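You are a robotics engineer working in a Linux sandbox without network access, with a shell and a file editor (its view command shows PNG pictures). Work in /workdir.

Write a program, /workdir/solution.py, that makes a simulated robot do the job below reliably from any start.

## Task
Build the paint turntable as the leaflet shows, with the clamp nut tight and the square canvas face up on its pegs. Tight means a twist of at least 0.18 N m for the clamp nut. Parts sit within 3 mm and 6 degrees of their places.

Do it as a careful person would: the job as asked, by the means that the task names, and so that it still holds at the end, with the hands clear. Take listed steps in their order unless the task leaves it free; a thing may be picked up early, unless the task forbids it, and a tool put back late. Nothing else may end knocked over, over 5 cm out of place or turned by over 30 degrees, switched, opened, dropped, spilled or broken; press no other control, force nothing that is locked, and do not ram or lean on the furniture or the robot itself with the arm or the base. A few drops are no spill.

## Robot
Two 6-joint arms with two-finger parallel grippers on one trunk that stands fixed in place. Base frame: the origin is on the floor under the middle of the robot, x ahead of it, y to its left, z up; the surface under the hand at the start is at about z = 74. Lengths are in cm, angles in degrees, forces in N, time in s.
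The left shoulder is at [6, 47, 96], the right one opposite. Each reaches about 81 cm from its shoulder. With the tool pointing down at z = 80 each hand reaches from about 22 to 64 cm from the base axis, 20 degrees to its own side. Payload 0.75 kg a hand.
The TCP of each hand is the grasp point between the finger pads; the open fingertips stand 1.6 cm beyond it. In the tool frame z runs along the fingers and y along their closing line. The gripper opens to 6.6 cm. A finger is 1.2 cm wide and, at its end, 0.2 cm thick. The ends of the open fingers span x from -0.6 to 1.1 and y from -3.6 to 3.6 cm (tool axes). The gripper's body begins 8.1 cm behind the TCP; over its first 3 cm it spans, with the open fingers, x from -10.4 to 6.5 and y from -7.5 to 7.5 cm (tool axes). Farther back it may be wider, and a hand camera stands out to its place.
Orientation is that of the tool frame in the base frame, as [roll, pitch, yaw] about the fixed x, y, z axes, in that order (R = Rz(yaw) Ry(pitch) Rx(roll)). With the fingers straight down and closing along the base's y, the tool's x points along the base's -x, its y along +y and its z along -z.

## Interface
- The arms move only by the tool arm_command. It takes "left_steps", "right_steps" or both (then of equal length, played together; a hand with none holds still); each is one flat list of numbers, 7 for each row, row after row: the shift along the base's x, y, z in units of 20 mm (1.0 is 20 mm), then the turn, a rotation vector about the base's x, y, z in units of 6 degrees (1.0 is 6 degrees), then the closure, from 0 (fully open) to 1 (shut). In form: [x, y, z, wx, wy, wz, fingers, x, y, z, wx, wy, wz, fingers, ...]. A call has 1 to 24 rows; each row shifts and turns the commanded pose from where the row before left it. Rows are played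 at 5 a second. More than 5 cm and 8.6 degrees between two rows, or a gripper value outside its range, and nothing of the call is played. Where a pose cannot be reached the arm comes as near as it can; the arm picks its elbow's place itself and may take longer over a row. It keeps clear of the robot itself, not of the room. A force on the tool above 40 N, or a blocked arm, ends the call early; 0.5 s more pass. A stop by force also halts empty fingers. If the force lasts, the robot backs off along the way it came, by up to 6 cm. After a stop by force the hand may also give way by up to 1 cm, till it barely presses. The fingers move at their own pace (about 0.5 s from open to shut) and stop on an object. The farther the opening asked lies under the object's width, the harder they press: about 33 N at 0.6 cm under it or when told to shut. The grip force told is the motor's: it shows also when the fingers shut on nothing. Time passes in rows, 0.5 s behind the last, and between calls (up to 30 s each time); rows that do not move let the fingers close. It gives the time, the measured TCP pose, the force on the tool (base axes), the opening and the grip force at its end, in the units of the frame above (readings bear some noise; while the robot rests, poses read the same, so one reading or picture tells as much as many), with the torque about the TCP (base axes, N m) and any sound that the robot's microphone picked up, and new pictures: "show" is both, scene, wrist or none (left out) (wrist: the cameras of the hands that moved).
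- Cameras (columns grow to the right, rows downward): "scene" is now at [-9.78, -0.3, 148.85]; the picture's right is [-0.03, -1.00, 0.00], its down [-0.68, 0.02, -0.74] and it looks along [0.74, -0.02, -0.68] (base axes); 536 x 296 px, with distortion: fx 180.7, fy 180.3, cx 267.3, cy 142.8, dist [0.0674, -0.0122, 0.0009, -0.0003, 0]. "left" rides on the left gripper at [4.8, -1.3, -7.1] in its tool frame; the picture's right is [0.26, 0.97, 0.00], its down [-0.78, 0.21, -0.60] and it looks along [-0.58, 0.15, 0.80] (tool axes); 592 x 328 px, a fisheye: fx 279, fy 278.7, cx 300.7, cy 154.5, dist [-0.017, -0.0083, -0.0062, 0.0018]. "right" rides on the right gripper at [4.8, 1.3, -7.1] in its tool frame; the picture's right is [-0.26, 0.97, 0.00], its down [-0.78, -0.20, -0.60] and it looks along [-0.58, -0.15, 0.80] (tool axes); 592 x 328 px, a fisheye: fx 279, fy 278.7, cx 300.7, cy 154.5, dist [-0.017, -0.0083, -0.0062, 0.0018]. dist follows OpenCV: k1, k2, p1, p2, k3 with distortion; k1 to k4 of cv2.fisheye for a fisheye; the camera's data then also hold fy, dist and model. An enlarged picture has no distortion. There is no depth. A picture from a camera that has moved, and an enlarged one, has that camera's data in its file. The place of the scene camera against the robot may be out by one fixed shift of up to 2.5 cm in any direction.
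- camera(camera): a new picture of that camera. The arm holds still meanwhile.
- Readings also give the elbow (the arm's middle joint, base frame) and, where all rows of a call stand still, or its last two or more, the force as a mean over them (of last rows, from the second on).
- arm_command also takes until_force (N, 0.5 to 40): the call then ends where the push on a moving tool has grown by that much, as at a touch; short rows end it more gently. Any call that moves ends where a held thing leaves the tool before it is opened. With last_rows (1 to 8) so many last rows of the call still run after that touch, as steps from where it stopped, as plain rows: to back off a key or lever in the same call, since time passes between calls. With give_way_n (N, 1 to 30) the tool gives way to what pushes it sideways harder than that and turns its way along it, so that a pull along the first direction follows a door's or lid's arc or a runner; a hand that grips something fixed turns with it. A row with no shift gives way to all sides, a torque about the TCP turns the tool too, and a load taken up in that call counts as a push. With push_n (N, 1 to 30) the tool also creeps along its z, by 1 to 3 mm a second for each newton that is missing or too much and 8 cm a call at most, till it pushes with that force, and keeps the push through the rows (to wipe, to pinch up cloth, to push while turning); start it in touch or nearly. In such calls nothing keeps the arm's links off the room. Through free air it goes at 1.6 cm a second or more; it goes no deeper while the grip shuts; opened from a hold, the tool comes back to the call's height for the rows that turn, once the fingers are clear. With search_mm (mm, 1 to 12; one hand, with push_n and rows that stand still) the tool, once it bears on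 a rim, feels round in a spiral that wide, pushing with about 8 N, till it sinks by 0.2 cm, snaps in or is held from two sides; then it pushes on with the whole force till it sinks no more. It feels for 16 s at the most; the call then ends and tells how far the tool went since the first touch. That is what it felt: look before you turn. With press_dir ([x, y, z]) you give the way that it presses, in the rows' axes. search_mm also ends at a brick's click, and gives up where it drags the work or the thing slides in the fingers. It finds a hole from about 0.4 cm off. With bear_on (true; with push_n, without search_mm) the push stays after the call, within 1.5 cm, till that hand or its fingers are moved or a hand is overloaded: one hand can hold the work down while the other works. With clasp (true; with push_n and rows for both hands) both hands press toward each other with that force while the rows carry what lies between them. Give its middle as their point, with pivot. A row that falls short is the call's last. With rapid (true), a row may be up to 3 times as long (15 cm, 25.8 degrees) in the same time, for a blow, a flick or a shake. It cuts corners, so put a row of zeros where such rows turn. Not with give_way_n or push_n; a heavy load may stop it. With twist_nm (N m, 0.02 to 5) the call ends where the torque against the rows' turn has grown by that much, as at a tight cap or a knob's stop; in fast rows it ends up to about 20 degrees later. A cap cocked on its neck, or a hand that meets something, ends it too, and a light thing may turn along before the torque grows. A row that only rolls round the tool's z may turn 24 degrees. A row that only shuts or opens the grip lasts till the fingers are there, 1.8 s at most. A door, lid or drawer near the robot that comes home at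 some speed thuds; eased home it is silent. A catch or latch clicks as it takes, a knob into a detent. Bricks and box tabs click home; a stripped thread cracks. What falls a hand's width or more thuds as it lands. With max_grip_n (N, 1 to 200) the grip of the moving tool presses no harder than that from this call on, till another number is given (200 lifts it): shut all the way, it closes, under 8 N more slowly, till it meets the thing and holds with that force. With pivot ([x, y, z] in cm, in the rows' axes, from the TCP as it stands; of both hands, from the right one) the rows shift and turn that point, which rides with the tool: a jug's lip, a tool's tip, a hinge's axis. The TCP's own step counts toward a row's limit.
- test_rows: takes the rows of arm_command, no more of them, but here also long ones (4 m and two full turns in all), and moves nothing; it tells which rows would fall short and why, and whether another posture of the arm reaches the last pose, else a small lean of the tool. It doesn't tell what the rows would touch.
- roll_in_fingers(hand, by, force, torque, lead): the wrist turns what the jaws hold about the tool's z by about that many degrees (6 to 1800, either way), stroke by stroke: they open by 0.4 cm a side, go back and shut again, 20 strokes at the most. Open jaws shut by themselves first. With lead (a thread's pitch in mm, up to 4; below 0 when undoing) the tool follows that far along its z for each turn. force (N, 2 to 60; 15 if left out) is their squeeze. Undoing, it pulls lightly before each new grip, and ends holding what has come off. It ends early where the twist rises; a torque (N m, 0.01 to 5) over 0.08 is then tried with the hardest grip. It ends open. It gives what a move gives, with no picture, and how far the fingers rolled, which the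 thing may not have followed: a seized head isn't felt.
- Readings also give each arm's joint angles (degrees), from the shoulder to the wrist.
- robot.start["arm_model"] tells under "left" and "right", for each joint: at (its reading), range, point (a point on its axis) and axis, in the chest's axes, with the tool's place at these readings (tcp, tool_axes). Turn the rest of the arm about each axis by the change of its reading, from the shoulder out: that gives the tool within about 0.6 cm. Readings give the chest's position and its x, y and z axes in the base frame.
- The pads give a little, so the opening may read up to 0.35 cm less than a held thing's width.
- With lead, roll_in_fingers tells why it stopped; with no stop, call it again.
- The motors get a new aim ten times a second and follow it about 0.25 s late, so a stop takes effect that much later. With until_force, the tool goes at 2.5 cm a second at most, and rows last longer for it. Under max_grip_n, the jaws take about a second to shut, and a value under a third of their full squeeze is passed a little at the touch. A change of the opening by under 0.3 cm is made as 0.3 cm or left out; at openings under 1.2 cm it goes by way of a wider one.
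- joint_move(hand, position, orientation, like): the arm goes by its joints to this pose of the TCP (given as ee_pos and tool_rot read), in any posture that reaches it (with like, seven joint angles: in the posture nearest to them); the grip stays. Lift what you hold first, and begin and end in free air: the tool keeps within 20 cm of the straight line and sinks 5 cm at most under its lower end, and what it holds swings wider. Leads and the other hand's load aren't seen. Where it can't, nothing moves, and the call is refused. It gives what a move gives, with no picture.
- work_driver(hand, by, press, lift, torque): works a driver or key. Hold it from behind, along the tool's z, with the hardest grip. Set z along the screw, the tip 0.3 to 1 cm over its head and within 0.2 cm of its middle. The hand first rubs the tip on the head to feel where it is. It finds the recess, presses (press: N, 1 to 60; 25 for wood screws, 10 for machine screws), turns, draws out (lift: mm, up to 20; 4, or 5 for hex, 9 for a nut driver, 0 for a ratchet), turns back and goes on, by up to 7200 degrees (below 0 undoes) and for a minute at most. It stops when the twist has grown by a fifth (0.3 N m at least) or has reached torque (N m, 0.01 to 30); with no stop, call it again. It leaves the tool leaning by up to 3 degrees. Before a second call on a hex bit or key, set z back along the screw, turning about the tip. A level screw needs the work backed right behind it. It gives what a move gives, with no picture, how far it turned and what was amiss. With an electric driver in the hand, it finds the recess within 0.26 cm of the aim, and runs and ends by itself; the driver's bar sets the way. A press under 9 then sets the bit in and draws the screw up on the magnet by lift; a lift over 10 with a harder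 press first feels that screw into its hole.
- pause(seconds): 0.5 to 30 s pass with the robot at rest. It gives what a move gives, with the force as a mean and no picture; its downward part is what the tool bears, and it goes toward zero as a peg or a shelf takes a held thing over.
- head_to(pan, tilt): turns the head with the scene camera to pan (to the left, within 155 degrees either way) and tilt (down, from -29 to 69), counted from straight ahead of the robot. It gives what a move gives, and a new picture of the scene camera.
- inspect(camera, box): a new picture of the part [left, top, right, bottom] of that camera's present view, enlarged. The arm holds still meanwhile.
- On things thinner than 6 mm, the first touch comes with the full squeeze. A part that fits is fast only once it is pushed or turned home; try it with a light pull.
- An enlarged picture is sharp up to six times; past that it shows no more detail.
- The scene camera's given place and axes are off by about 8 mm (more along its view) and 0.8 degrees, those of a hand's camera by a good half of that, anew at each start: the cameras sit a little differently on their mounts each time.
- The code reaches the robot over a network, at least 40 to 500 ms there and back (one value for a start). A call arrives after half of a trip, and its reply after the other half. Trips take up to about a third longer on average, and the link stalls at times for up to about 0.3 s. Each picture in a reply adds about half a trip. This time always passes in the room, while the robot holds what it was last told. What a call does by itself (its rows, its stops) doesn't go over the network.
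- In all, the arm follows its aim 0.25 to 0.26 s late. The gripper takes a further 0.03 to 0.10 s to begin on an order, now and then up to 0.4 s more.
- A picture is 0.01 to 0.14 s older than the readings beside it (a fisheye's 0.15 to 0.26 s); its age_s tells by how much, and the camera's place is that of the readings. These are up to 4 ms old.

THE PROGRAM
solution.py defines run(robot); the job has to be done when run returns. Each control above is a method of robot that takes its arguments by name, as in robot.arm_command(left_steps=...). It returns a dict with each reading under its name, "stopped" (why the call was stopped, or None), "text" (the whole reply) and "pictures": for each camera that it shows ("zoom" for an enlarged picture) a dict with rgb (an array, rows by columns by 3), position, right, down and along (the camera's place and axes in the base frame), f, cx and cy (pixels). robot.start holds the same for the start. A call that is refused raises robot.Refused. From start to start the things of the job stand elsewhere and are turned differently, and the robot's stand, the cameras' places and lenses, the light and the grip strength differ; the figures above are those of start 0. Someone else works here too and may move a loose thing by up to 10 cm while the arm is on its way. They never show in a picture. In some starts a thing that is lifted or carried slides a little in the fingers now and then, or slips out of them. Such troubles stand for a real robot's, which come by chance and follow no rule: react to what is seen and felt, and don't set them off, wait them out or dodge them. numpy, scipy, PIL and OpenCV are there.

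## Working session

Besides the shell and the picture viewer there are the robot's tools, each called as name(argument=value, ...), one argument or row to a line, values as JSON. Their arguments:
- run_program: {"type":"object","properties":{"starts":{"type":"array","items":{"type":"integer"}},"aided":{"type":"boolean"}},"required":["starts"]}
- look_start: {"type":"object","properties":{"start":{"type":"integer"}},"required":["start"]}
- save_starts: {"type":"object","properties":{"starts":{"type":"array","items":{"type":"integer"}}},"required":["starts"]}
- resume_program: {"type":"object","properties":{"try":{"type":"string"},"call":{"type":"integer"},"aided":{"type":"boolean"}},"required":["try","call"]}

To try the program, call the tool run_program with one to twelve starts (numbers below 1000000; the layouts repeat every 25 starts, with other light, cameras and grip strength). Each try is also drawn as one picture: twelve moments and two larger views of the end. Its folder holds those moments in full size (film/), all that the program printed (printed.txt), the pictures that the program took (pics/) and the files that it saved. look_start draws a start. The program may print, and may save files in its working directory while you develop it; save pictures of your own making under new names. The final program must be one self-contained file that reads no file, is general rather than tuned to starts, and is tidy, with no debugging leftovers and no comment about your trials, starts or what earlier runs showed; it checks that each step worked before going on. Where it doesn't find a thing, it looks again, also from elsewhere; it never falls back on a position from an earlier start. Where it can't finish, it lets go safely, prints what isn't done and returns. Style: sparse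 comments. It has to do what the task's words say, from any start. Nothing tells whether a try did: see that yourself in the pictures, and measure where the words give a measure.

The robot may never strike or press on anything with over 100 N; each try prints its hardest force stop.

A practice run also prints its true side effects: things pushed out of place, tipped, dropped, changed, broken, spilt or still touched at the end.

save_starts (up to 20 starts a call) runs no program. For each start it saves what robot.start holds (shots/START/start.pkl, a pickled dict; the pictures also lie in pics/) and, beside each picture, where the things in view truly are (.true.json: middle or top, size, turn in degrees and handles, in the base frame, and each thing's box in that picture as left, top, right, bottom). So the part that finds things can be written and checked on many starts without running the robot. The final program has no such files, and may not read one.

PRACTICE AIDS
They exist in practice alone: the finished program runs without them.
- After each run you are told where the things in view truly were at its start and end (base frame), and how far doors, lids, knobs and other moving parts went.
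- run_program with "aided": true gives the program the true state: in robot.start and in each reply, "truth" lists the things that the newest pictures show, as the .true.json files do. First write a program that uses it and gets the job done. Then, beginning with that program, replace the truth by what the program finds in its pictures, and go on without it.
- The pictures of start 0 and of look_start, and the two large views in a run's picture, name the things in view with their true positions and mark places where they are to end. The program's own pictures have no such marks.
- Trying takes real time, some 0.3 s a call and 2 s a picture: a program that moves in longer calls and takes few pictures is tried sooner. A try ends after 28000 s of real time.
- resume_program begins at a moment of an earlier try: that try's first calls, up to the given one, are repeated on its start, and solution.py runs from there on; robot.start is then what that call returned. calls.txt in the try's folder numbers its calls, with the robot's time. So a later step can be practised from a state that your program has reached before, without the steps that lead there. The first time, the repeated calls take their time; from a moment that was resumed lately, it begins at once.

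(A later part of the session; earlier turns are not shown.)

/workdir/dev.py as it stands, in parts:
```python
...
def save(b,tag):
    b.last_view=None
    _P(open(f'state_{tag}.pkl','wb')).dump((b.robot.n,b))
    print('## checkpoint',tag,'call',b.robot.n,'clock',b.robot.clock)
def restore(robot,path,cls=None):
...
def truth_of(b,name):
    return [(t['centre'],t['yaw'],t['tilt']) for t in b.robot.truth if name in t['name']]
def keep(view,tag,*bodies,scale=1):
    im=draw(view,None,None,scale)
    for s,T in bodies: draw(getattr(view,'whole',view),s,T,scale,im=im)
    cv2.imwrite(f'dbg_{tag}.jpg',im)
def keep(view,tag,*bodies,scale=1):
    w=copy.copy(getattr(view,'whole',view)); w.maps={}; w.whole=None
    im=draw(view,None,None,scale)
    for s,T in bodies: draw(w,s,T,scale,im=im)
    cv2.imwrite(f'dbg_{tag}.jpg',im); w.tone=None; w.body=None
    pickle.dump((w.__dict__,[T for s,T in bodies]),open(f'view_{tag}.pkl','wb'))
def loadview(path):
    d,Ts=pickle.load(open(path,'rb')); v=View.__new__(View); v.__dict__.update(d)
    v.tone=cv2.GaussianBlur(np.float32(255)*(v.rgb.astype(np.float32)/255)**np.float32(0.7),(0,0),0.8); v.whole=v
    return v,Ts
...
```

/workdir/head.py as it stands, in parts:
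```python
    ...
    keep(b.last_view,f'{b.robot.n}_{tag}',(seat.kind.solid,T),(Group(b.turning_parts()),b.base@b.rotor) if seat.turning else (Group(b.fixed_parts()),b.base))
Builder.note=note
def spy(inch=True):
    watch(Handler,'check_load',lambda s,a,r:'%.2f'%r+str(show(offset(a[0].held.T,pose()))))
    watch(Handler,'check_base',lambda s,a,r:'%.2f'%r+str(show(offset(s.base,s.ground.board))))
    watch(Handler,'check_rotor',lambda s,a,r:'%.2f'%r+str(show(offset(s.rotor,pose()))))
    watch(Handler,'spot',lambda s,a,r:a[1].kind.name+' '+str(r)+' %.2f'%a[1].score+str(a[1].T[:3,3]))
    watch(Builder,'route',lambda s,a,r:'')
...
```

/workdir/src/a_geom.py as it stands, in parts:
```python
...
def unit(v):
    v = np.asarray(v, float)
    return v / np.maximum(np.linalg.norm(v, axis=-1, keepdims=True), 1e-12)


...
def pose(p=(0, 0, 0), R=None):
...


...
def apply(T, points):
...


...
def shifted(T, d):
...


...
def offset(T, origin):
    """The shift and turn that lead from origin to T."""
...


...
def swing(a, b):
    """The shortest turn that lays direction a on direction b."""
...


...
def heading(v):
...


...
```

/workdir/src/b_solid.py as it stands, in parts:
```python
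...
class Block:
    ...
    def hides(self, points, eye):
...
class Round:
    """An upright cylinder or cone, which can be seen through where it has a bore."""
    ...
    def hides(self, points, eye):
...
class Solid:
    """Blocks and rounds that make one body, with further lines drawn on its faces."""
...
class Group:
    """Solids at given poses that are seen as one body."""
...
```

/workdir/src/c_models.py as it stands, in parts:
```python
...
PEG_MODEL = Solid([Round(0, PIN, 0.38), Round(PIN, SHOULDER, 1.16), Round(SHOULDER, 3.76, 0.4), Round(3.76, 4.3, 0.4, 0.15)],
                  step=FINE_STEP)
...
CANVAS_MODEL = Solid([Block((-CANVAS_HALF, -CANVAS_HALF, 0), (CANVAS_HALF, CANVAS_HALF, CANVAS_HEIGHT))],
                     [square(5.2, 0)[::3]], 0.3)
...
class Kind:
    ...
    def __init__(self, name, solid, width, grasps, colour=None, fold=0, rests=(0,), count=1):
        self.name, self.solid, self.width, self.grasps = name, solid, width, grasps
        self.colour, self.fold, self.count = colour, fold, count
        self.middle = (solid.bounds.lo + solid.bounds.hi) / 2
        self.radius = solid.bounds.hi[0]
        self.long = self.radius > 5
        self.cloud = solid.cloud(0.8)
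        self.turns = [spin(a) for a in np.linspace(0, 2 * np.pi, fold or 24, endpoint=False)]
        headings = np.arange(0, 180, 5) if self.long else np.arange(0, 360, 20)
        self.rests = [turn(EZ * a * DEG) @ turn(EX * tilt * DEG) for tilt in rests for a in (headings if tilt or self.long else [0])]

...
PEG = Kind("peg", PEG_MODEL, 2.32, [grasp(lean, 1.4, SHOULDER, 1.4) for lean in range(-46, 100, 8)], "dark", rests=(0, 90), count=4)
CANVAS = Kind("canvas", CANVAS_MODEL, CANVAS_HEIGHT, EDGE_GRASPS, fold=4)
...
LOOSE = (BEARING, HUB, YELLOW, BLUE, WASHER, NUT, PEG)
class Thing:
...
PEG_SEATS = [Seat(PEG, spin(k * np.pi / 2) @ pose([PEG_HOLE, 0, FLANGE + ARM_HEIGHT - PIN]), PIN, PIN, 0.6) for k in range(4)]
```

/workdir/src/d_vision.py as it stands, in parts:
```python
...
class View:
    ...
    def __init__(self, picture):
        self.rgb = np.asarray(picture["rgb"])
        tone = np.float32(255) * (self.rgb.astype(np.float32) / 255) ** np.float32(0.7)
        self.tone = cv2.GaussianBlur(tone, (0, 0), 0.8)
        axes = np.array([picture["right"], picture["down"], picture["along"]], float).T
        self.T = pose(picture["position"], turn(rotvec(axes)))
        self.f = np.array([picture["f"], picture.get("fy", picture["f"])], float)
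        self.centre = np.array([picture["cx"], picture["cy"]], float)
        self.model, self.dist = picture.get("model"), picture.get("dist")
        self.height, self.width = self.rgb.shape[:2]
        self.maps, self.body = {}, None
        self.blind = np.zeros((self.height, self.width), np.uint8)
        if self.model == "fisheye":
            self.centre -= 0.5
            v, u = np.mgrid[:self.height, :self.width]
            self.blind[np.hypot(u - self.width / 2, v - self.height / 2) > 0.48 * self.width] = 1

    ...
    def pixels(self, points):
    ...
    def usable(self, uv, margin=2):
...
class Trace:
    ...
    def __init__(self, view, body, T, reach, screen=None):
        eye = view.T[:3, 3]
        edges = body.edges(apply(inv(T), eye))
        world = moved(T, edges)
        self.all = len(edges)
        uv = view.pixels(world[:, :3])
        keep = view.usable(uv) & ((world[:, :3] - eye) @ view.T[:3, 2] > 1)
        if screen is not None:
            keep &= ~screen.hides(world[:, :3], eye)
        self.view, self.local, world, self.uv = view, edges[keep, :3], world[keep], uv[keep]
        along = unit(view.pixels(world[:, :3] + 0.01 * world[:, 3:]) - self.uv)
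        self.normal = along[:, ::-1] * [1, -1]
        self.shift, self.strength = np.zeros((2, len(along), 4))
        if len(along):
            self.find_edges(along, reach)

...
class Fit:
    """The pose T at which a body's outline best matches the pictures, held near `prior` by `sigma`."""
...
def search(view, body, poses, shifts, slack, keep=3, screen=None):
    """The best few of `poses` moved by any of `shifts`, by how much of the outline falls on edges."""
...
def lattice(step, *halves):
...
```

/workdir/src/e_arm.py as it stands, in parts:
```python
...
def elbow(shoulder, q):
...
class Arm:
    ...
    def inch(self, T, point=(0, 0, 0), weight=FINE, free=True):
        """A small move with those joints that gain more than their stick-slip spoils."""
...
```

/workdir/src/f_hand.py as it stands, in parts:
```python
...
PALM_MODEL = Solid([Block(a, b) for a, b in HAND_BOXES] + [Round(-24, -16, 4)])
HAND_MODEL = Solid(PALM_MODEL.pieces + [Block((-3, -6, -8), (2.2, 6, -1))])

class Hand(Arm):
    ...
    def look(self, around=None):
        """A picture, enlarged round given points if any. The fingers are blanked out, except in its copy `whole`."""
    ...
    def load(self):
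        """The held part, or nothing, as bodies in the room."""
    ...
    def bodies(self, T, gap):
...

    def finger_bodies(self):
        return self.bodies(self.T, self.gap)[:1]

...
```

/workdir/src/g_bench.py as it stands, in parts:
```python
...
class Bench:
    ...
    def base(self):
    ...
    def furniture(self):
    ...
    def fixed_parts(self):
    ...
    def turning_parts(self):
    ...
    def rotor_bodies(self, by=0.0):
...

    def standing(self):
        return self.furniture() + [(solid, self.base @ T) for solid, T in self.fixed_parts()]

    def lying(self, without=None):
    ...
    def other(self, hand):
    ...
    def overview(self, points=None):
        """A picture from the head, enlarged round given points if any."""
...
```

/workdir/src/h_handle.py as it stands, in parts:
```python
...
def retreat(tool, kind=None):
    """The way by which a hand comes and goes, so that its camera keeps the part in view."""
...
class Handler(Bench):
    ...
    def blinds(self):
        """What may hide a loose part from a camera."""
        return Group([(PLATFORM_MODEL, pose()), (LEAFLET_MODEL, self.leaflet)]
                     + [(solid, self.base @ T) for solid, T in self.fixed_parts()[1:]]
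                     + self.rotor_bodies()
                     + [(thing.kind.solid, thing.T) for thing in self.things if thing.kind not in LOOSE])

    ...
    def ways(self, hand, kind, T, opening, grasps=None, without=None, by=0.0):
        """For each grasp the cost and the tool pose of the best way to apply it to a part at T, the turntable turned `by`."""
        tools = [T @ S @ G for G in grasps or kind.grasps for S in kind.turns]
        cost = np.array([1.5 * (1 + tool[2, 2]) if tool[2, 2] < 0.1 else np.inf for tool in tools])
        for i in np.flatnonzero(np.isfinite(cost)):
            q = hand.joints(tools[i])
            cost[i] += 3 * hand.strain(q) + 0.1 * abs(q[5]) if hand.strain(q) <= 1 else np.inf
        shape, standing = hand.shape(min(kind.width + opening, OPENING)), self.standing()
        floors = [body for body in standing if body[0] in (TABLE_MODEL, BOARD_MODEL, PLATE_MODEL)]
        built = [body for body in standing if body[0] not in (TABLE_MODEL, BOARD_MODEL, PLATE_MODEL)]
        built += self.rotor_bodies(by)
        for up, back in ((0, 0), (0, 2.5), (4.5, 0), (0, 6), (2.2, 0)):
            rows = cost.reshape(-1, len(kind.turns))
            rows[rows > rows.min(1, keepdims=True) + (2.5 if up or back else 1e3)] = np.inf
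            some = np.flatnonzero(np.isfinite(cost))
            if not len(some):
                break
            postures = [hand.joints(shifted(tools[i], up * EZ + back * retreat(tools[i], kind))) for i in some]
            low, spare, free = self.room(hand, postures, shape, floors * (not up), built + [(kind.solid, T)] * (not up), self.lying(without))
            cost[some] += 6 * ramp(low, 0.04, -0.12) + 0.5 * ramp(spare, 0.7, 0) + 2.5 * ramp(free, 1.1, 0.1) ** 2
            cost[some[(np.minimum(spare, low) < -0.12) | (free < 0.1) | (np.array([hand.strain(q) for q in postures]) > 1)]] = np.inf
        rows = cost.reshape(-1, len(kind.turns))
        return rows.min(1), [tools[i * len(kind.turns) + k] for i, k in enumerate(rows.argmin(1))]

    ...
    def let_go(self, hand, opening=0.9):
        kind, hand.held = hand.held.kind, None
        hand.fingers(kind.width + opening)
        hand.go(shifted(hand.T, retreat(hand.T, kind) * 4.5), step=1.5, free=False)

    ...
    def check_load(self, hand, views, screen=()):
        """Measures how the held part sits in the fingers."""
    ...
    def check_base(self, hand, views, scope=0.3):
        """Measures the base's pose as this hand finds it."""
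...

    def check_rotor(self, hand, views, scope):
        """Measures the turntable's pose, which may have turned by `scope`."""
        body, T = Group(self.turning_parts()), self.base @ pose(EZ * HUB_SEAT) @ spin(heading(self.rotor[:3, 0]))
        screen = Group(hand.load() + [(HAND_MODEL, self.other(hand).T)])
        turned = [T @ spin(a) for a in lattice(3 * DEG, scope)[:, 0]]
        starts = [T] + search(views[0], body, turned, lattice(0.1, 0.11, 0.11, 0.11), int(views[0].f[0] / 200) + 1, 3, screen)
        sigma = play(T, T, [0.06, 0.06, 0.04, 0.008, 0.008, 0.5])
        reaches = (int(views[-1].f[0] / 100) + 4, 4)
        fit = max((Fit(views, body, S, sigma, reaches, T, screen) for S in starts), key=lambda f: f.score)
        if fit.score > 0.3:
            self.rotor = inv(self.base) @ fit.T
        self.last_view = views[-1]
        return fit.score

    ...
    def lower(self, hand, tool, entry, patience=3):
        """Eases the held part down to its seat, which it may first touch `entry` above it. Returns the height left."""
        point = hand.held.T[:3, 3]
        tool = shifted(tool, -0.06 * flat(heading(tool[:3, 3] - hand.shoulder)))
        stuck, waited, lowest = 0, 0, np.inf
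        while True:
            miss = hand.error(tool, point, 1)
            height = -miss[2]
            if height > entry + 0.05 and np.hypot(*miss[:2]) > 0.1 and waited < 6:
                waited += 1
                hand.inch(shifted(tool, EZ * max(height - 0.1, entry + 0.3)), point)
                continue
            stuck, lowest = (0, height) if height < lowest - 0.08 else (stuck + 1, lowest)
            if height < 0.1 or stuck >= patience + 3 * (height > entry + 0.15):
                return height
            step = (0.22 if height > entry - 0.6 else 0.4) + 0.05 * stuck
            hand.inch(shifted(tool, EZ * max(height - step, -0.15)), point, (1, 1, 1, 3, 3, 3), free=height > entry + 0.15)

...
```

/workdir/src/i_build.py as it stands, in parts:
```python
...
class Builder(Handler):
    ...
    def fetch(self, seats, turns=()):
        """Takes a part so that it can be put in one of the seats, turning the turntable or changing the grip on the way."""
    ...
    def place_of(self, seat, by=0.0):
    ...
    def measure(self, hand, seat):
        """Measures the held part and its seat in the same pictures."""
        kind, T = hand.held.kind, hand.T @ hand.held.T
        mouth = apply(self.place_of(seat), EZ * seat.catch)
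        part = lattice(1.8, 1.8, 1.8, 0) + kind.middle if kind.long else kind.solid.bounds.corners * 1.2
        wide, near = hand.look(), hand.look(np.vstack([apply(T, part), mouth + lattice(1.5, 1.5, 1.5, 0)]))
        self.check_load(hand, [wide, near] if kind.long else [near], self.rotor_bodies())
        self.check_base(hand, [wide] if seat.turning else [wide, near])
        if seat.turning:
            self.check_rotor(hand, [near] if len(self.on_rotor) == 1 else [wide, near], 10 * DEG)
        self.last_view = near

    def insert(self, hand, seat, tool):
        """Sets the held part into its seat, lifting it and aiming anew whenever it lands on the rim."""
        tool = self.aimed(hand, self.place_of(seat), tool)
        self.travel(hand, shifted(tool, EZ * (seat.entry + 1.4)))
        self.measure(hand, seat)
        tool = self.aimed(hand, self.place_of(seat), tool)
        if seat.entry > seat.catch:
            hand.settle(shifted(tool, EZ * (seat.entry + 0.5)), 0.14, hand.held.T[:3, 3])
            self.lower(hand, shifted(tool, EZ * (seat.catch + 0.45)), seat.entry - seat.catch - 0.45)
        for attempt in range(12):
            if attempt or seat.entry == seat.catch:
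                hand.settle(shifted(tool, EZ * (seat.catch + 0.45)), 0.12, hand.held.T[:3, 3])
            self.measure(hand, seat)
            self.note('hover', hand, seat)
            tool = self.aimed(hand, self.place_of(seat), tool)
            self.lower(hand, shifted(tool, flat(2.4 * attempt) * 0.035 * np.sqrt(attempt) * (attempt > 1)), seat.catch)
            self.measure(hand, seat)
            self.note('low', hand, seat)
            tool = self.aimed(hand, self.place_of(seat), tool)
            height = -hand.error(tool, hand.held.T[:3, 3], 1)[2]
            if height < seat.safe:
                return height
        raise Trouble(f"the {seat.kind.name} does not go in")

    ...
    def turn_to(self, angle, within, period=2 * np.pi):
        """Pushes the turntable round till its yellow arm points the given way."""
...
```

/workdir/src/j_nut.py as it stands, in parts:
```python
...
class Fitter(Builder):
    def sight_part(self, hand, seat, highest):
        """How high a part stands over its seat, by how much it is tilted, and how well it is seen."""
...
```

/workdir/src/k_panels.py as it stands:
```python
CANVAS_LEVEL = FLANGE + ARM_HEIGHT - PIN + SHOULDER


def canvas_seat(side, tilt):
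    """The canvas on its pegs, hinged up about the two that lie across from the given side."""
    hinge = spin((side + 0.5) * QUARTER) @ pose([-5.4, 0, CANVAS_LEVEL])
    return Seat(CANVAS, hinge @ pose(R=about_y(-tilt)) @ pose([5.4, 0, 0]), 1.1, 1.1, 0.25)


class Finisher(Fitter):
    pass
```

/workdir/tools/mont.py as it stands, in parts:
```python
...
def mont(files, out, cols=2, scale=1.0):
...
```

```bash
cd /workdir && python - <<'EOF'
p='/workdir/src/d_vision.py'; s=open(p).read()
s=s.replace("self.maps, self.body = {}, None","self.maps, self.body, self.screen, self.whole = {}, None, None, self")
s=s.replace('''        if screen is not None:
            keep &= ~screen.hides(world[:, :3], eye)
''','''        for other in filter(None, (screen, view.screen)):
            keep &= ~other.hides(world[:, :3], eye)
''')
s=s.replace('''        if screen is not None:
            world = world[~screen.hides(world[:, :3], eye)]
        world = world[::len''','''        for other in filter(None, (screen, view.screen)):
            world = world[~other.hides(world[:, :3], eye)]
        world = world[view.usable(view.pixels(world[:, :3]), -200)] if False else world
        world = world[::len''').replace("        world = world[view.usable(view.pixels(world[:, :3]), -200)] if False else world\n","")
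open(p,'w').write(s)

p='/workdir/src/h_handle.py'; s=open(p).read()
s=s.replace("for up, back in ((0, 0), (0, 2.5), (4.5, 0), (0, 6), (2.2, 0)):","for up, back in ((0, 0), (0, 2.5), (4.5, 0), (0, 2.8 if kind is CANVAS else 6), (2.2, 0)):")
s=s.replace("retreat(hand.T, kind) * 4.5)","retreat(hand.T, kind) * (2.8 if kind is CANVAS else 4.5))")
s=s.replace('''    def check_rotor(self''','''    def witness(self):
        """A close picture from the head, placed by the base as it was last measured."""
        view = self.overview(apply(self.base, Block((-15, -15, 0), (15, 15, 14)).corners))
        body = Group(self.fixed_parts())
        view.screen = Group([body for hand in self.hands for body in hand.bodies(hand.T, hand.gap) + [hand.forearm()]])
        screen = Group(self.left.load() + self.right.load() + self.rotor_bodies())
        starts = search(view, body, [self.base], lattice(0.15, 0.9, 0.9, 0), 2, 2, screen)
        fit = max((Fit([view], body, T, [0.5, 0.5, 0.3, 0.003, 0.003, 0.01], (5, 3), self.base, screen) for T in starts),
                  key=lambda f: f.score)
        print('witness', fit.score, fit.count, offset(fit.T, self.base))
        view.T = self.base @ inv(fit.T) @ view.T
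        return view

    def check_rotor(self''')
s=s.replace("hand.inch(shifted(tool, EZ * max(height - 0.1, entry + 0.3)), point)","hand.inch(shifted(tool, EZ * max(height - 0.1, entry + 0.3)), point, (1, 1, 0.3) + lever)")
s=s.replace("point, (1, 1, 1, 3, 3, 3), free=height","point, (1, 1, 1) + lever, free=height")
s=s.replace("        point = hand.held.T[:3, 3]\n        tool = shifted","        point, lever = hand.held.T[:3, 3], hand.held.kind.lever\n        tool = shifted")
s=s.replace("if height > entry + 0.05 and np.hypot(*miss[:2]) > 0.1 and waited < 6:","if height > entry + 0.05 and np.linalg.norm(miss * (1, 1, 0, 0, 0, lever[2] - 3)) > 0.1 and waited < 6:")
open(p,'w').write(s)

p='/workdir/src/c_models.py'; s=open(p).read()
s=s.replace("        self.long = self.radius > 5\n","        self.long = self.radius > 5\n        self.lever = (3, 3, 3) if colour else (5, 5, self.radius)\n")
open(p,'w').write(s)

p='/workdir/src/f_hand.py'; s=open(p).read()
s=s.replace('''    def finger_bodies(self):''','''    def forearm(self):
        wrist = apply(self.T, -HAND * EZ)
        return FOREARM_MODEL, pose(wrist, swing(EZ, unit(elbow(self.shoulder, self.read + self.zero) - wrist)))

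    def finger_bodies(self):''')
s=s.replace("HAND_MODEL = Solid(PALM","FOREARM_MODEL = Solid([Round(0, FOREARM, 3.5)])\nHAND_MODEL = Solid(PALM")
open(p,'w').write(s)

p='/workdir/src/i_build.py'; s=open(p).read()
old=s[s.index("        kind, T = hand.held.kind, hand.T @ hand.held.T\n        mouth"):s.index("    def insert(")]
new='''        kind, T, wide = hand.held.kind, hand.T @ hand.held.T, hand.look()
        if kind in LOOSE:
            mouth = apply(self.place_of(seat), EZ * seat.catch)
            part = lattice(1.8, 1.8, 1.8, 0) + kind.middle if kind.long else kind.solid.bounds.corners * 1.2
            near = hand.look(np.vstack([apply(T, part), mouth + lattice(1.5, 1.5, 1.5, 0)]))
            self.check_load(hand, [wide, near] if kind.long else [near], self.rotor_bodies())
            self.check_base(hand, [wide] if seat.turning else [wide, near])
        else:
            self.check_base(hand, [wide])
            near = self.witness()
            self.check_load(hand, [near, wide], self.rotor_bodies() + self.fixed_bodies())
        if seat.turning:
            self.check_rotor(hand, [near] if len(self.on_rotor) == 1 else [wide, near], 10 * DEG)
        self.last_view, self.last_wide = near, wide

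'''
s=s.replace(old,new)
s=s.replace("0.14, hand.held.T[:3, 3])","0.14, hand.held.T[:3, 3])").replace("0.12, hand.held.T[:3, 3])","0.12, hand.held.T[:3, 3], (1, 1, 0.3) + seat.kind.lever)")
open(p,'w').write(s)

p='/workdir/src/g_bench.py'; s=open(p).read()
s=s.replace('''    def standing(self):
        return self.furniture() + [(solid, self.base @ T) for solid, T in self.fixed_parts()]
''','''    def fixed_bodies(self):
        return [(solid, self.base @ T) for solid, T in self.fixed_parts()]

    def standing(self):
        return self.furniture() + self.fixed_bodies()
''')
open(p,'w').write(s)
p='/workdir/src/h_handle.py'; s=open(p).read()
s=s.replace('''                     + [(solid, self.base @ T) for solid, T in self.fixed_parts()[1:]]
                     + self.rotor_bodies()
''','''                     + self.fixed_bodies()[1:] + self.rotor_bodies()
''')
open(p,'w').write(s)

p='/workdir/dev.py'; s=open(p).read()
s=s.replace("    b.last_view=None\n","    b.last_view=b.last_wide=None\n")
s=s.replace("w.maps={}; w.whole=None","w.maps={}; w.whole=None; w.screen=getattr(w,'screen',None)")
s=s.replace("w.tone=None; w.body=None\n","w.tone=None; w.body=None; w.screen=None\n")
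s=s.replace("0.8); v.whole=v","0.8); v.whole=v; v.screen=None")
s=s.replace("    if cls:\n","    for v in [b.wide]+[h.lens for h in b.hands]: v.screen=None\n    if cls:\n")
open(p,'w').write(s)
p='/workdir/head.py'; s=open(p).read()
s=s.replace("Builder.note=note","    if seat.kind not in LOOSE: keep(b.last_wide,f'{b.robot.n}_{tag}w',(seat.kind.solid,T),(Group(b.turning_parts()),b.base@b.rotor),(Group(b.fixed_parts()),b.base),scale=1.5)\nBuilder.note=note")
open(p,'w').write(s)
EOF
sed -i 's/pose(\[-5.4, 0, CANVAS_LEVEL\])/pose([-5.65, 0, CANVAS_LEVEL])/; s/pose(\[5.4, 0, 0\])/pose([5.65, 0, 0])/' src/k_panels.py
cat > solution.py <<'EOF'
import sys; sys.path.insert(0,'/workdir')
from head import *
def run(robot):
    b=restore(robot,'/workdir/runs/051_start0/state_peg1.pkl',Finisher)
    for k in range(3):
        free=[s for s in PEG_SEATS if all(np.linalg.norm(t.T[:3,3]-s.T[:3,3])>1 for t in b.on_rotor)]
        leg=b.fetch(free); h=leg.hand
        print('left',b.insert(h,leg.seat,leg.tool))
        b.let_go(h); print(b.sight_part(h,leg.seat,1.2),truth_of(b,'peg')); keep(b.last_view,f'pegin{k}',(PEG_MODEL,b.last_T))
        b.on_rotor.append(Thing(PEG,leg.seat.T))
    save(b,'pegs')
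    b.turn_to(45*DEG,3*DEG,np.pi); print(truth_of(b,'arm'),np.degrees(heading(b.rotor[:3,0])))
    save(b,'turned')
    spy(False)
    leg=b.fetch([canvas_seat(k,9*DEG) for k in range(4)]); h=leg.hand; b.leg=leg.seat.T,leg.tool
    keep(b.last_view,'canheld',(CANVAS_MODEL,h.T@h.held.T),scale=1.5); print(truth_of(b,'square'),h.gap)
    save(b,'canheld')
EOF
```

```text
(no output)
```

resume_program(
  try="051_start0",
  call=469,
  aided=true,
)

```text
start 0: the program ran to its end; ended at 1141 s after 161 calls; force stops 0; side effects: spin canvas is still touched; picture: runs/052_start0/film.png
truly, at the start (base frame, cm): thrust bearing middle [30.4, 17.9, 75.4], turned 171.0 degrees; turntable hub middle [40.3, 24.5, 77.5], turned -90.0 degrees; turntable arm middle [51.3, 28.6, 75.5], turned -80.0 degrees; turntable arm middle [56.8, 26.0, 75.5], turned -90.0 degrees; thick washer middle [43.8, 15.3, 75.1], turned 20.0 degrees; canvas peg middle [40.2, 19.5, 77.0], turned -88.0 degrees; canvas peg middle [61.5, 31.9, 77.0], turned -167.0 degrees; canvas peg middle [48.7, 14.2, 77.0], turned -155.0 degrees; canvas peg middle [29.1, 27.6, 77.0], turned 117.0 degrees; square canvas middle [45.8, -41.6, 82.5], turned -90.0 degrees; splash wall middle [45.8, -21.9, 80.4], turned 0.0 degrees; splash wall middle [45.8, -26.4, 80.4], turned 0.0 degrees; splash wall middle [45.8, -30.9, 80.4], turned 0.0 degrees; splash wall middle [45.8, -35.4, 80.4], turned 0.0 degrees; clamp nut middle [63.6, 27.0, 75.2], turned 63.0 degrees; turntable base middle [45.8, -4.0, 77.2], turned -90.0 degrees
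truly, at the end (base frame, cm): thrust bearing middle [45.8, -4.0, 77.2], turned 135.0 degrees; turntable hub middle [45.8, -4.0, 80.3], turned 134.0 degrees; turntable arm middle [45.8, -4.0, 80.8], turned -132.0 degrees; turntable arm middle [45.8, -4.0, 80.8], turned -42.0 degrees; thick washer middle [45.8, -4.0, 81.6], turned -44.0 degrees; canvas peg middle [41.4, -8.7, 82.4], turned -160.0 degrees; canvas peg middle [54.9, 6.0, 77.3], turned 138.0 degrees; canvas peg middle [41.1, 0.3, 82.4], turned -177.0 degrees; canvas peg middle [50.5, -8.3, 82.4], turned -145.0 degrees; square canvas middle [45.7, -41.7, 86.7], turned 55.0 degrees; splash wall middle [45.8, -21.8, 80.4], turned 0.0 degrees; splash wall middle [45.8, -26.3, 80.4], turned 0.0 degrees; splash wall middle [45.8, -30.8, 80.4], turned 0.0 degrees; splash wall middle [45.8, -35.3, 80.4], turned 0.0 degrees; clamp nut middle [45.8, -4.0, 82.5], turned 23.0 degrees; turntable board middle [45.8, -4.0, 75.4], turned -90.0 degrees
 0.16  0.4   0.  ] 0.68 gap 2.15 [([41.0, -8.3, 83.8], -151.0, 0), ([41.5, 0.7, 82.4], -173.0, 0)]
 * 526 low peg [-0.09  0.02  1.02 -3.18  1.69 -0.08] 0.69 gap 2.15 [([40.8, -8.3, 83.3], -151.0, 1), ([41.3, 0.5, 82.5], -172.0, 3)]
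 * 530 hover peg [-0.12 -0.12  1.17  2.34 -2.12  0.01] 0.71 gap 2.15 [([40.8, -8.5, 83.7], -151.0, 3), ([41.5, 0.7, 82.4], -173.0, 0)]
 * 539 low peg [ 0.06 -0.05  0.69 -0.16 -0.28 -0.  ] 0.70 gap 2.15 [([40.9, -8.2, 83.2], -151.0, 0), ([41.6, 0.8, 82.4], 175.0, 0)]
 * 542 hover peg [ 0.18 -0.21  1.58 -0.27 -0.2  -0.  ] 0.69 gap 2.15 [([40.8, -8.1, 84.1], -151.0, 0), ([41.8, 1.0, 82.4], 172.0, 0)]
 * 552 low peg [ 0.07 -0.   -0.05  0.13 -0.08  0.  ] 0.69 gap 2.15 [([40.6, -7.7, 82.5], -151.0, 0), ([42.1, 1.1, 82.4], 170.0, 0)]
left -0.04563544156134469
(np.float64(-0.06782556735061007), np.float64(0.00901618049178432), np.float64(0.6584287656856852)) [([40.6, -7.8, 82.4], -151.0, 0), ([54.9, 6.0, 77.3], 138.0, 90), ([42.1, 1.1, 82.4], 170.0, 0), ([29.1, 27.6, 77.0], 117.0, 0)]
route 5.004640578638498 33
leg left 42.04062767770283 [-0.58  0.    3.16] True 0.0 [49.84 -9.   80.59]
the peg is not where it was
route 4.710735651937504 31
leg left 42.04062767770283 [-0.58  0.    3.16] True 0.0 [49.84 -9.   80.59]
the peg is not where it was
route 5.027051274281224 33
leg left 42.04062767770283 [-0.58  0.    3.16] True 0.0 [49.84 -9.   80.59]
 * 597 hover peg [-0.15  0.12  1.49  0.96 -0.11  0.  ] 0.70 gap 2.15 [([40.6, -7.8, 82.4], -151.0, 0), ([49.5, -9.3, 83.8], -177.0, 1)]
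 * 606 low peg [-0.1   0.1  -0.05 -0.24 -0.62  0.  ] 0.71 gap 2.15 [([40.7, -8.0, 82.5], -151.0, 3), ([49.6, -9.3, 82.2], -177.0, 1)]
left -0.05287748547634408
(np.float64(0.07063826968649778), np.float64(0.010643315107480372), np.float64(0.5200787978645455)) [([40.5, -7.6, 82.4], -175.0, 0), ([54.9, 6.0, 77.3], 138.0, 90), ([49.4, -9.4, 82.4], -162.0, 0)]
## checkpoint pegs call 610 clock 1093.7
shove 12.857818418066751 right 1.0643465404232133 28
shove -5.68871355187863 right 1.0272122277260005 27
[([45.8, -4.0, 80.8], -132.0, 0), ([45.8, -4.0, 80.8], -42.0, 0)] -132.65199864901876
## checkpoint turned call 621 clock 1124.8
   route  0.3s
leg right 81.35499788210134 [ 2.11 -7.4   0.83] True 0.0 [46.09 -3.69 84.63]
   spot canvas True 0.87[ 45.03 -42.25  82.52] 0.1s
   spot canvas True 0.83[ 46.03 -42.22  82.58] 0.1s
   check_load 0.82[  1.95  -0.87   7.49  -1.11 126.3  126.86] 0.1s
[([45.7, -41.7, 86.7], 54.0, 90)] 1.6
## checkpoint canheld call 630 clock 1140.5
```

```bash
cd /workdir && head -24 runs/052_start0/printed.txt; ls runs/052_start0; python -c "
from tools.mont import mont
import glob
f=sorted(glob.glob('runs/052_start0/dbg_4*.jpg'))+['runs/052_start0/dbg_pegin0.jpg']
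mont(f[:6],'tmp/m.png',3,0.75)"
```

```text
leg left 34.15668461072836 [-0.46  0.    3.23] True 0.0 [50.87  0.44 80.49]
 * 484 hover peg [ 0.03 -0.01  1.57 -0.1   0.17 -0.  ] 0.67 gap 2.15 [([50.6, 0.2, 84.1], -171.0, 0), ([41.6, 0.8, 82.4], -174.0, 0)]
 * 495 low peg [ 0.07 -0.07  0.02 -0.7  -0.15 -0.  ] 0.68 gap 2.15 [([50.6, 0.2, 82.5], -170.0, 1), ([41.5, 0.7, 82.4], -173.0, 0)]
left 0.02206888923475958
(np.float64(-0.07017809851943468), np.float64(0.005160283729195212), np.float64(0.623508720978124)) [([40.2, 19.5, 77.0], -88.0, 0), ([50.6, 0.2, 82.4], -170.0, 0), ([41.5, 0.7, 82.4], -173.0, 0), ([29.1, 27.6, 77.0], 117.0, 0)]
leg left 34.062914237455196 [-0.46  0.    3.23] True 0.0 [41.26 -8.09 80.49]
 * 517 hover peg [ 0.03 -0.06  1.31  0.16  0.4   0.  ] 0.68 gap 2.15 [([41.0, -8.3, 83.8], -151.0, 0), ([41.5, 0.7, 82.4], -173.0, 0)]
 * 526 low peg [-0.09  0.02  1.02 -3.18  1.69 -0.08] 0.69 gap 2.15 [([40.8, -8.3, 83.3], -151.0, 1), ([41.3, 0.5, 82.5], -172.0, 3)]
 * 530 hover peg [-0.12 -0.12  1.17  2.34 -2.12  0.01] 0.71 gap 2.15 [([40.8, -8.5, 83.7], -151.0, 3), ([41.5, 0.7, 82.4], -173.0, 0)]
 * 539 low peg [ 0.06 -0.05  0.69 -0.16 -0.28 -0.  ] 0.70 gap 2.15 [([40.9, -8.2, 83.2], -151.0, 0), ([41.6, 0.8, 82.4], 175.0, 0)]
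 * 542 hover peg [ 0.18 -0.21  1.58 -0.27 -0.2  -0.  ] 0.69 gap 2.15 [([40.8, -8.1, 84.1], -151.0, 0), ([41.8, 1.0, 82.4], 172.0, 0)]
 * 552 low peg [ 0.07 -0.   -0.05  0.13 -0.08  0.  ] 0.69 gap 2.15 [([40.6, -7.7, 82.5], -151.0, 0), ([42.1, 1.1, 82.4], 170.0, 0)]
left -0.04563544156134469
(np.float64(-0.06782556735061007), np.float64(0.00901618049178432), np.float64(0.6584287656856852)) [([40.6, -7.8, 82.4], -151.0, 0), ([54.9, 6.0, 77.3], 138.0, 90), ([42.1, 1.1, 82.4], 170.0, 0), ([29.1, 27.6, 77.0], 117.0, 0)]
route 5.004640578638498 33
leg left 42.04062767770283 [-0.58  0.    3.16] True 0.0 [49.84 -9.   80.59]
the peg is not where it was
route 4.710735651937504 31
leg left 42.04062767770283 [-0.58  0.    3.16] True 0.0 [49.84 -9.   80.59]
the peg is not where it was
route 5.027051274281224 33
leg left 42.04062767770283 [-0.58  0.    3.16] True 0.0 [49.84 -9.   80.59]
 * 597 hover peg [-0.15  0.12  1.49  0.96 -0.11  0.  ] 0.70 gap 2.15 [([40.6, -7.8, 82.4], -151.0, 0), ([49.5, -9.3, 83.8], -177.0, 1)]
 * 606 low peg [-0.1   0.1  -0.05 -0.24 -0.62  0.  ] 0.71 gap 2.15 [([40.7, -8.0, 82.5], -151.0, 3), ([49.6, -9.3, 82.2], -177.0, 1)]
calls.txt
dbg_484_hover.jpg
dbg_495_low.jpg
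dbg_517_hover.jpg
dbg_526_low.jpg
dbg_530_hover.jpg
dbg_539_low.jpg
dbg_542_hover.jpg
dbg_552_low.jpg
dbg_597_hover.jpg
dbg_606_low.jpg
dbg_canheld.jpg
dbg_pegin0.jpg
dbg_pegin1.jpg
dbg_pegin2.jpg
film
film.png
pics
printed.txt
solution.py
state_canheld.pkl
state_pegs.pkl
state_turned.pkl
view_484_hover.pkl
view_495_low.pkl
view_517_hover.pkl
view_526_low.pkl
view_530_hover.pkl
view_539_low.pkl
view_542_hover.pkl
view_552_low.pkl
view_597_hover.pkl
view_606_low.pkl
view_canheld.pkl
view_pegin0.pkl
view_pegin1.pkl
view_pegin2.pkl
```

View /workdir/tmp/m.png

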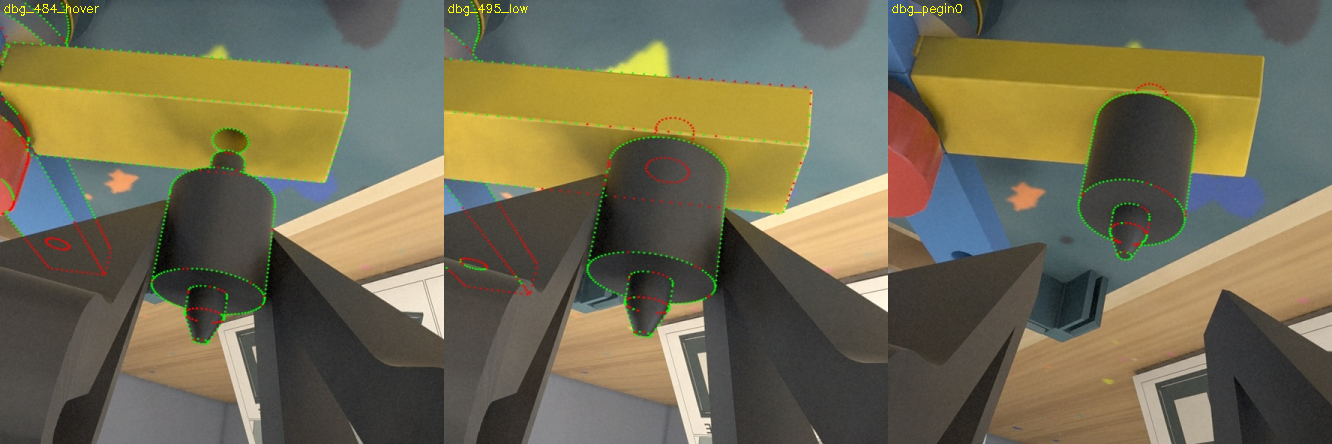

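```bash
cd /workdir && ls runs/052_start0/pics | grep png | tr '\n' ' '; sed -n '495,520p' runs/052_start0/calls.txt | tr '\n' ';'
```

```text
538_zoom.png 541_left.png 542_zoom.png 544_zoom.png 548_zoom.png 550_left.png 551_zoom.png 553_left.png 554_zoom.png 564_left.png 565_zoom.png 568_left.png 569_zoom.png 572_left.png 573_zoom.png 576_zoom.png 577_left.png 582_zoom.png 584_left.png 585_zoom.png 587_left.png 588_zoom.png 596_left.png 597_zoom.png 600_left.png 601_zoom.png 610_left.png 611_zoom.png 613_left.png 614_zoom.png 623_left.png 624_zoom.png 627_left.png 628_zoom.png 631_left.png 632_zoom.png 634_zoom.png 635_left.png 638_zoom.png 639_zoom.png 640_zoom.png 641_zoom.png 643_left.png 644_zoom.png 646_zoom.png 647_left.png 649_zoom.png 650_zoom.png 651_zoom.png 652_zoom.png 654_left.png 655_zoom.png 657_zoom.png 658_left.png 664_zoom.png 667_left.png 668_zoom.png 670_left.png 671_zoom.png 679_left.png 680_zoom.png 683_left.png 684_zoom.png 690_right.png 696_right.png 698_right.png 700_right.png 705_right.png 495 895.4 s inspect;496 898.4 s arm_command;497 900.5 s arm_command;498 900.7 s camera;499 901.0 s inspect;500 907.0 s arm_command;501 907.2 s camera;502 907.5 s inspect;503 913.5 s arm_command;504 916.7 s arm_command;505 916.9 s inspect;506 917.4 s camera;507 920.0 s arm_command;508 921.6 s arm_command;509 923.1 s arm_command;510 925.2 s arm_command;511 925.5 s inspect;512 930.8 s arm_command;513 931.0 s camera;514 931.3 s inspect;515 934.2 s arm_command;516 934.5 s camera;517 934.8 s inspect;518 937.8 s arm_command;519 939.5 s arm_command;520 941.0 s arm_command;
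```

```bash
cd /workdir && python -c "
from tools.mont import mont
P='runs/052_start0/pics/'
mont([P+x+'.png' for x in ('568_left','572_left','577_left','584_left','587_left','596_left','600_left','610_left')],'tmp/m.png',2,1)"; python -c "
import cv2
im=cv2.imread('/workdir/tmp/m.png'); print(im.shape)"; cat tools/mont.py
```

```text
(1312, 1184, 3)
import sys, cv2, numpy as np
def mont(files, out, cols=2, scale=1.0):
    ims=[cv2.imread(f) if isinstance(f,str) else f for f in files]
    ims=[cv2.resize(i,None,fx=scale,fy=scale,interpolation=cv2.INTER_CUBIC if scale>1 else cv2.INTER_AREA) for i in ims]
    for i,f in zip(ims,files):
        if isinstance(f,str): cv2.putText(i,f.split('/')[-1][:-4],(3,12),0,0.4,(0,255,255),1)
    h=max(i.shape[0] for i in ims); w=max(i.shape[1] for i in ims)
    rows=(len(ims)+cols-1)//cols
    M=np.zeros((rows*h,cols*w,3),np.uint8)
    for k,i in enumerate(ims):
        M[k//cols*h:k//cols*h+i.shape[0],k%cols*w:k%cols*w+i.shape[1]]=i
    cv2.imwrite(out,M)
if __name__=='__main__':
    mont(sys.argv[4:],sys.argv[1],int(sys.argv[2]),float(sys.argv[3]))
```

View /workdir/tmp/m.png

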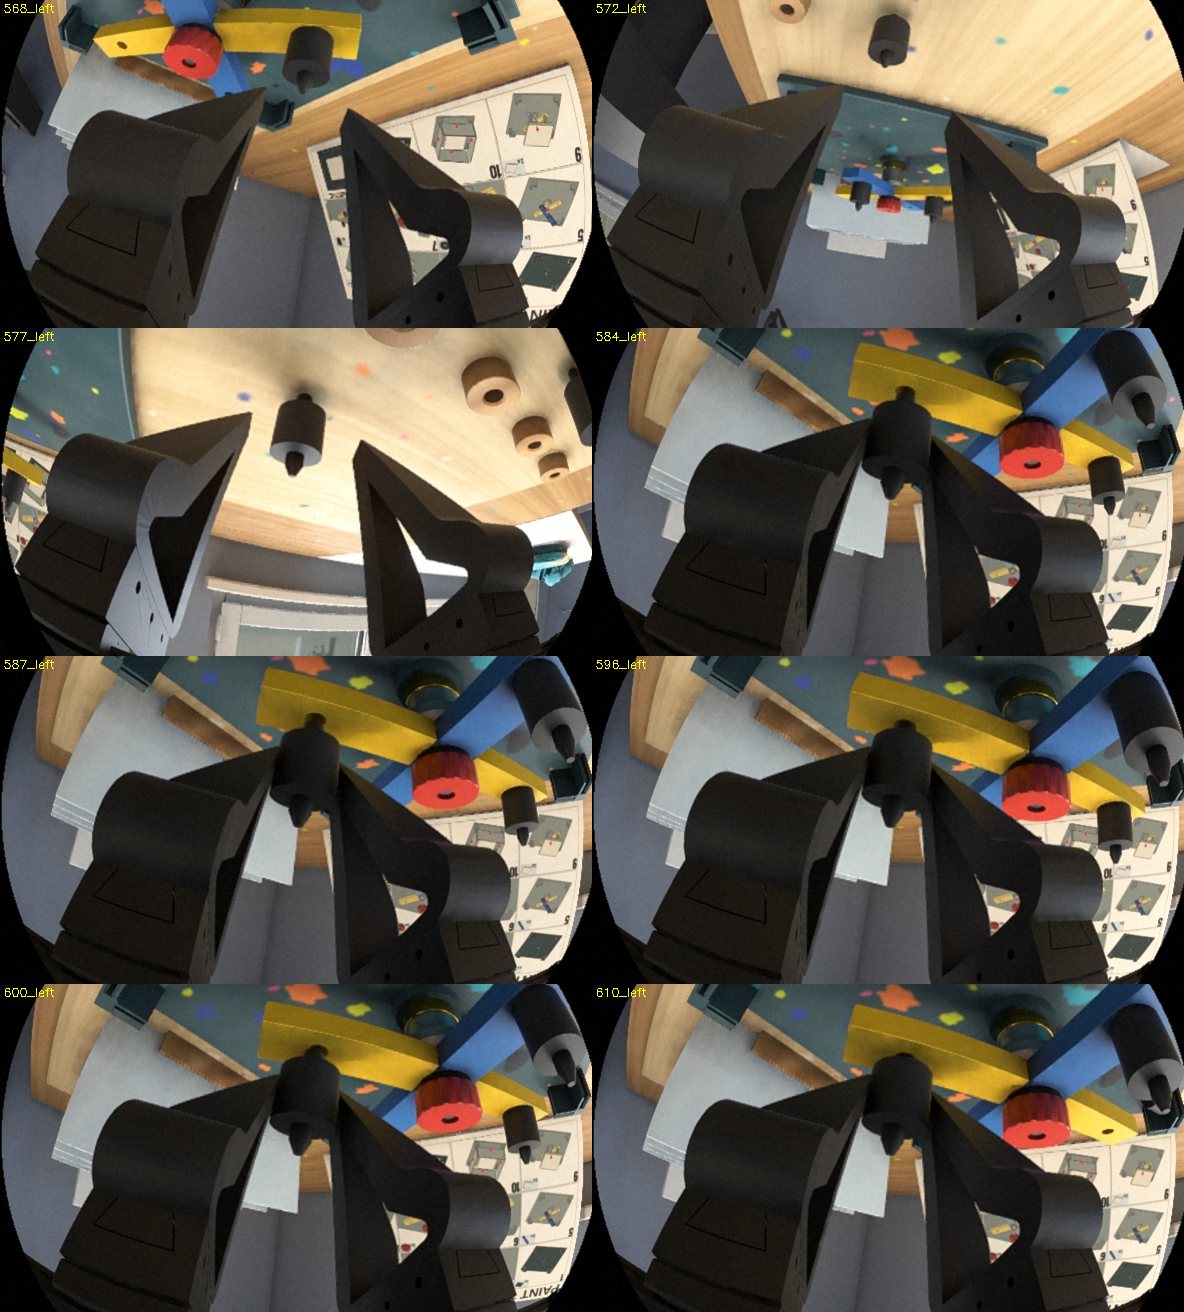

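```bash
cd /workdir
python -c "
from tools.mont import mont
P='runs/052_start0/pics/'
mont([P+x+'.png' for x in ('631_left','635_left','632_zoom','634_zoom')],'tmp/m.png',2,0.9)"
```

```text
(no output)
```

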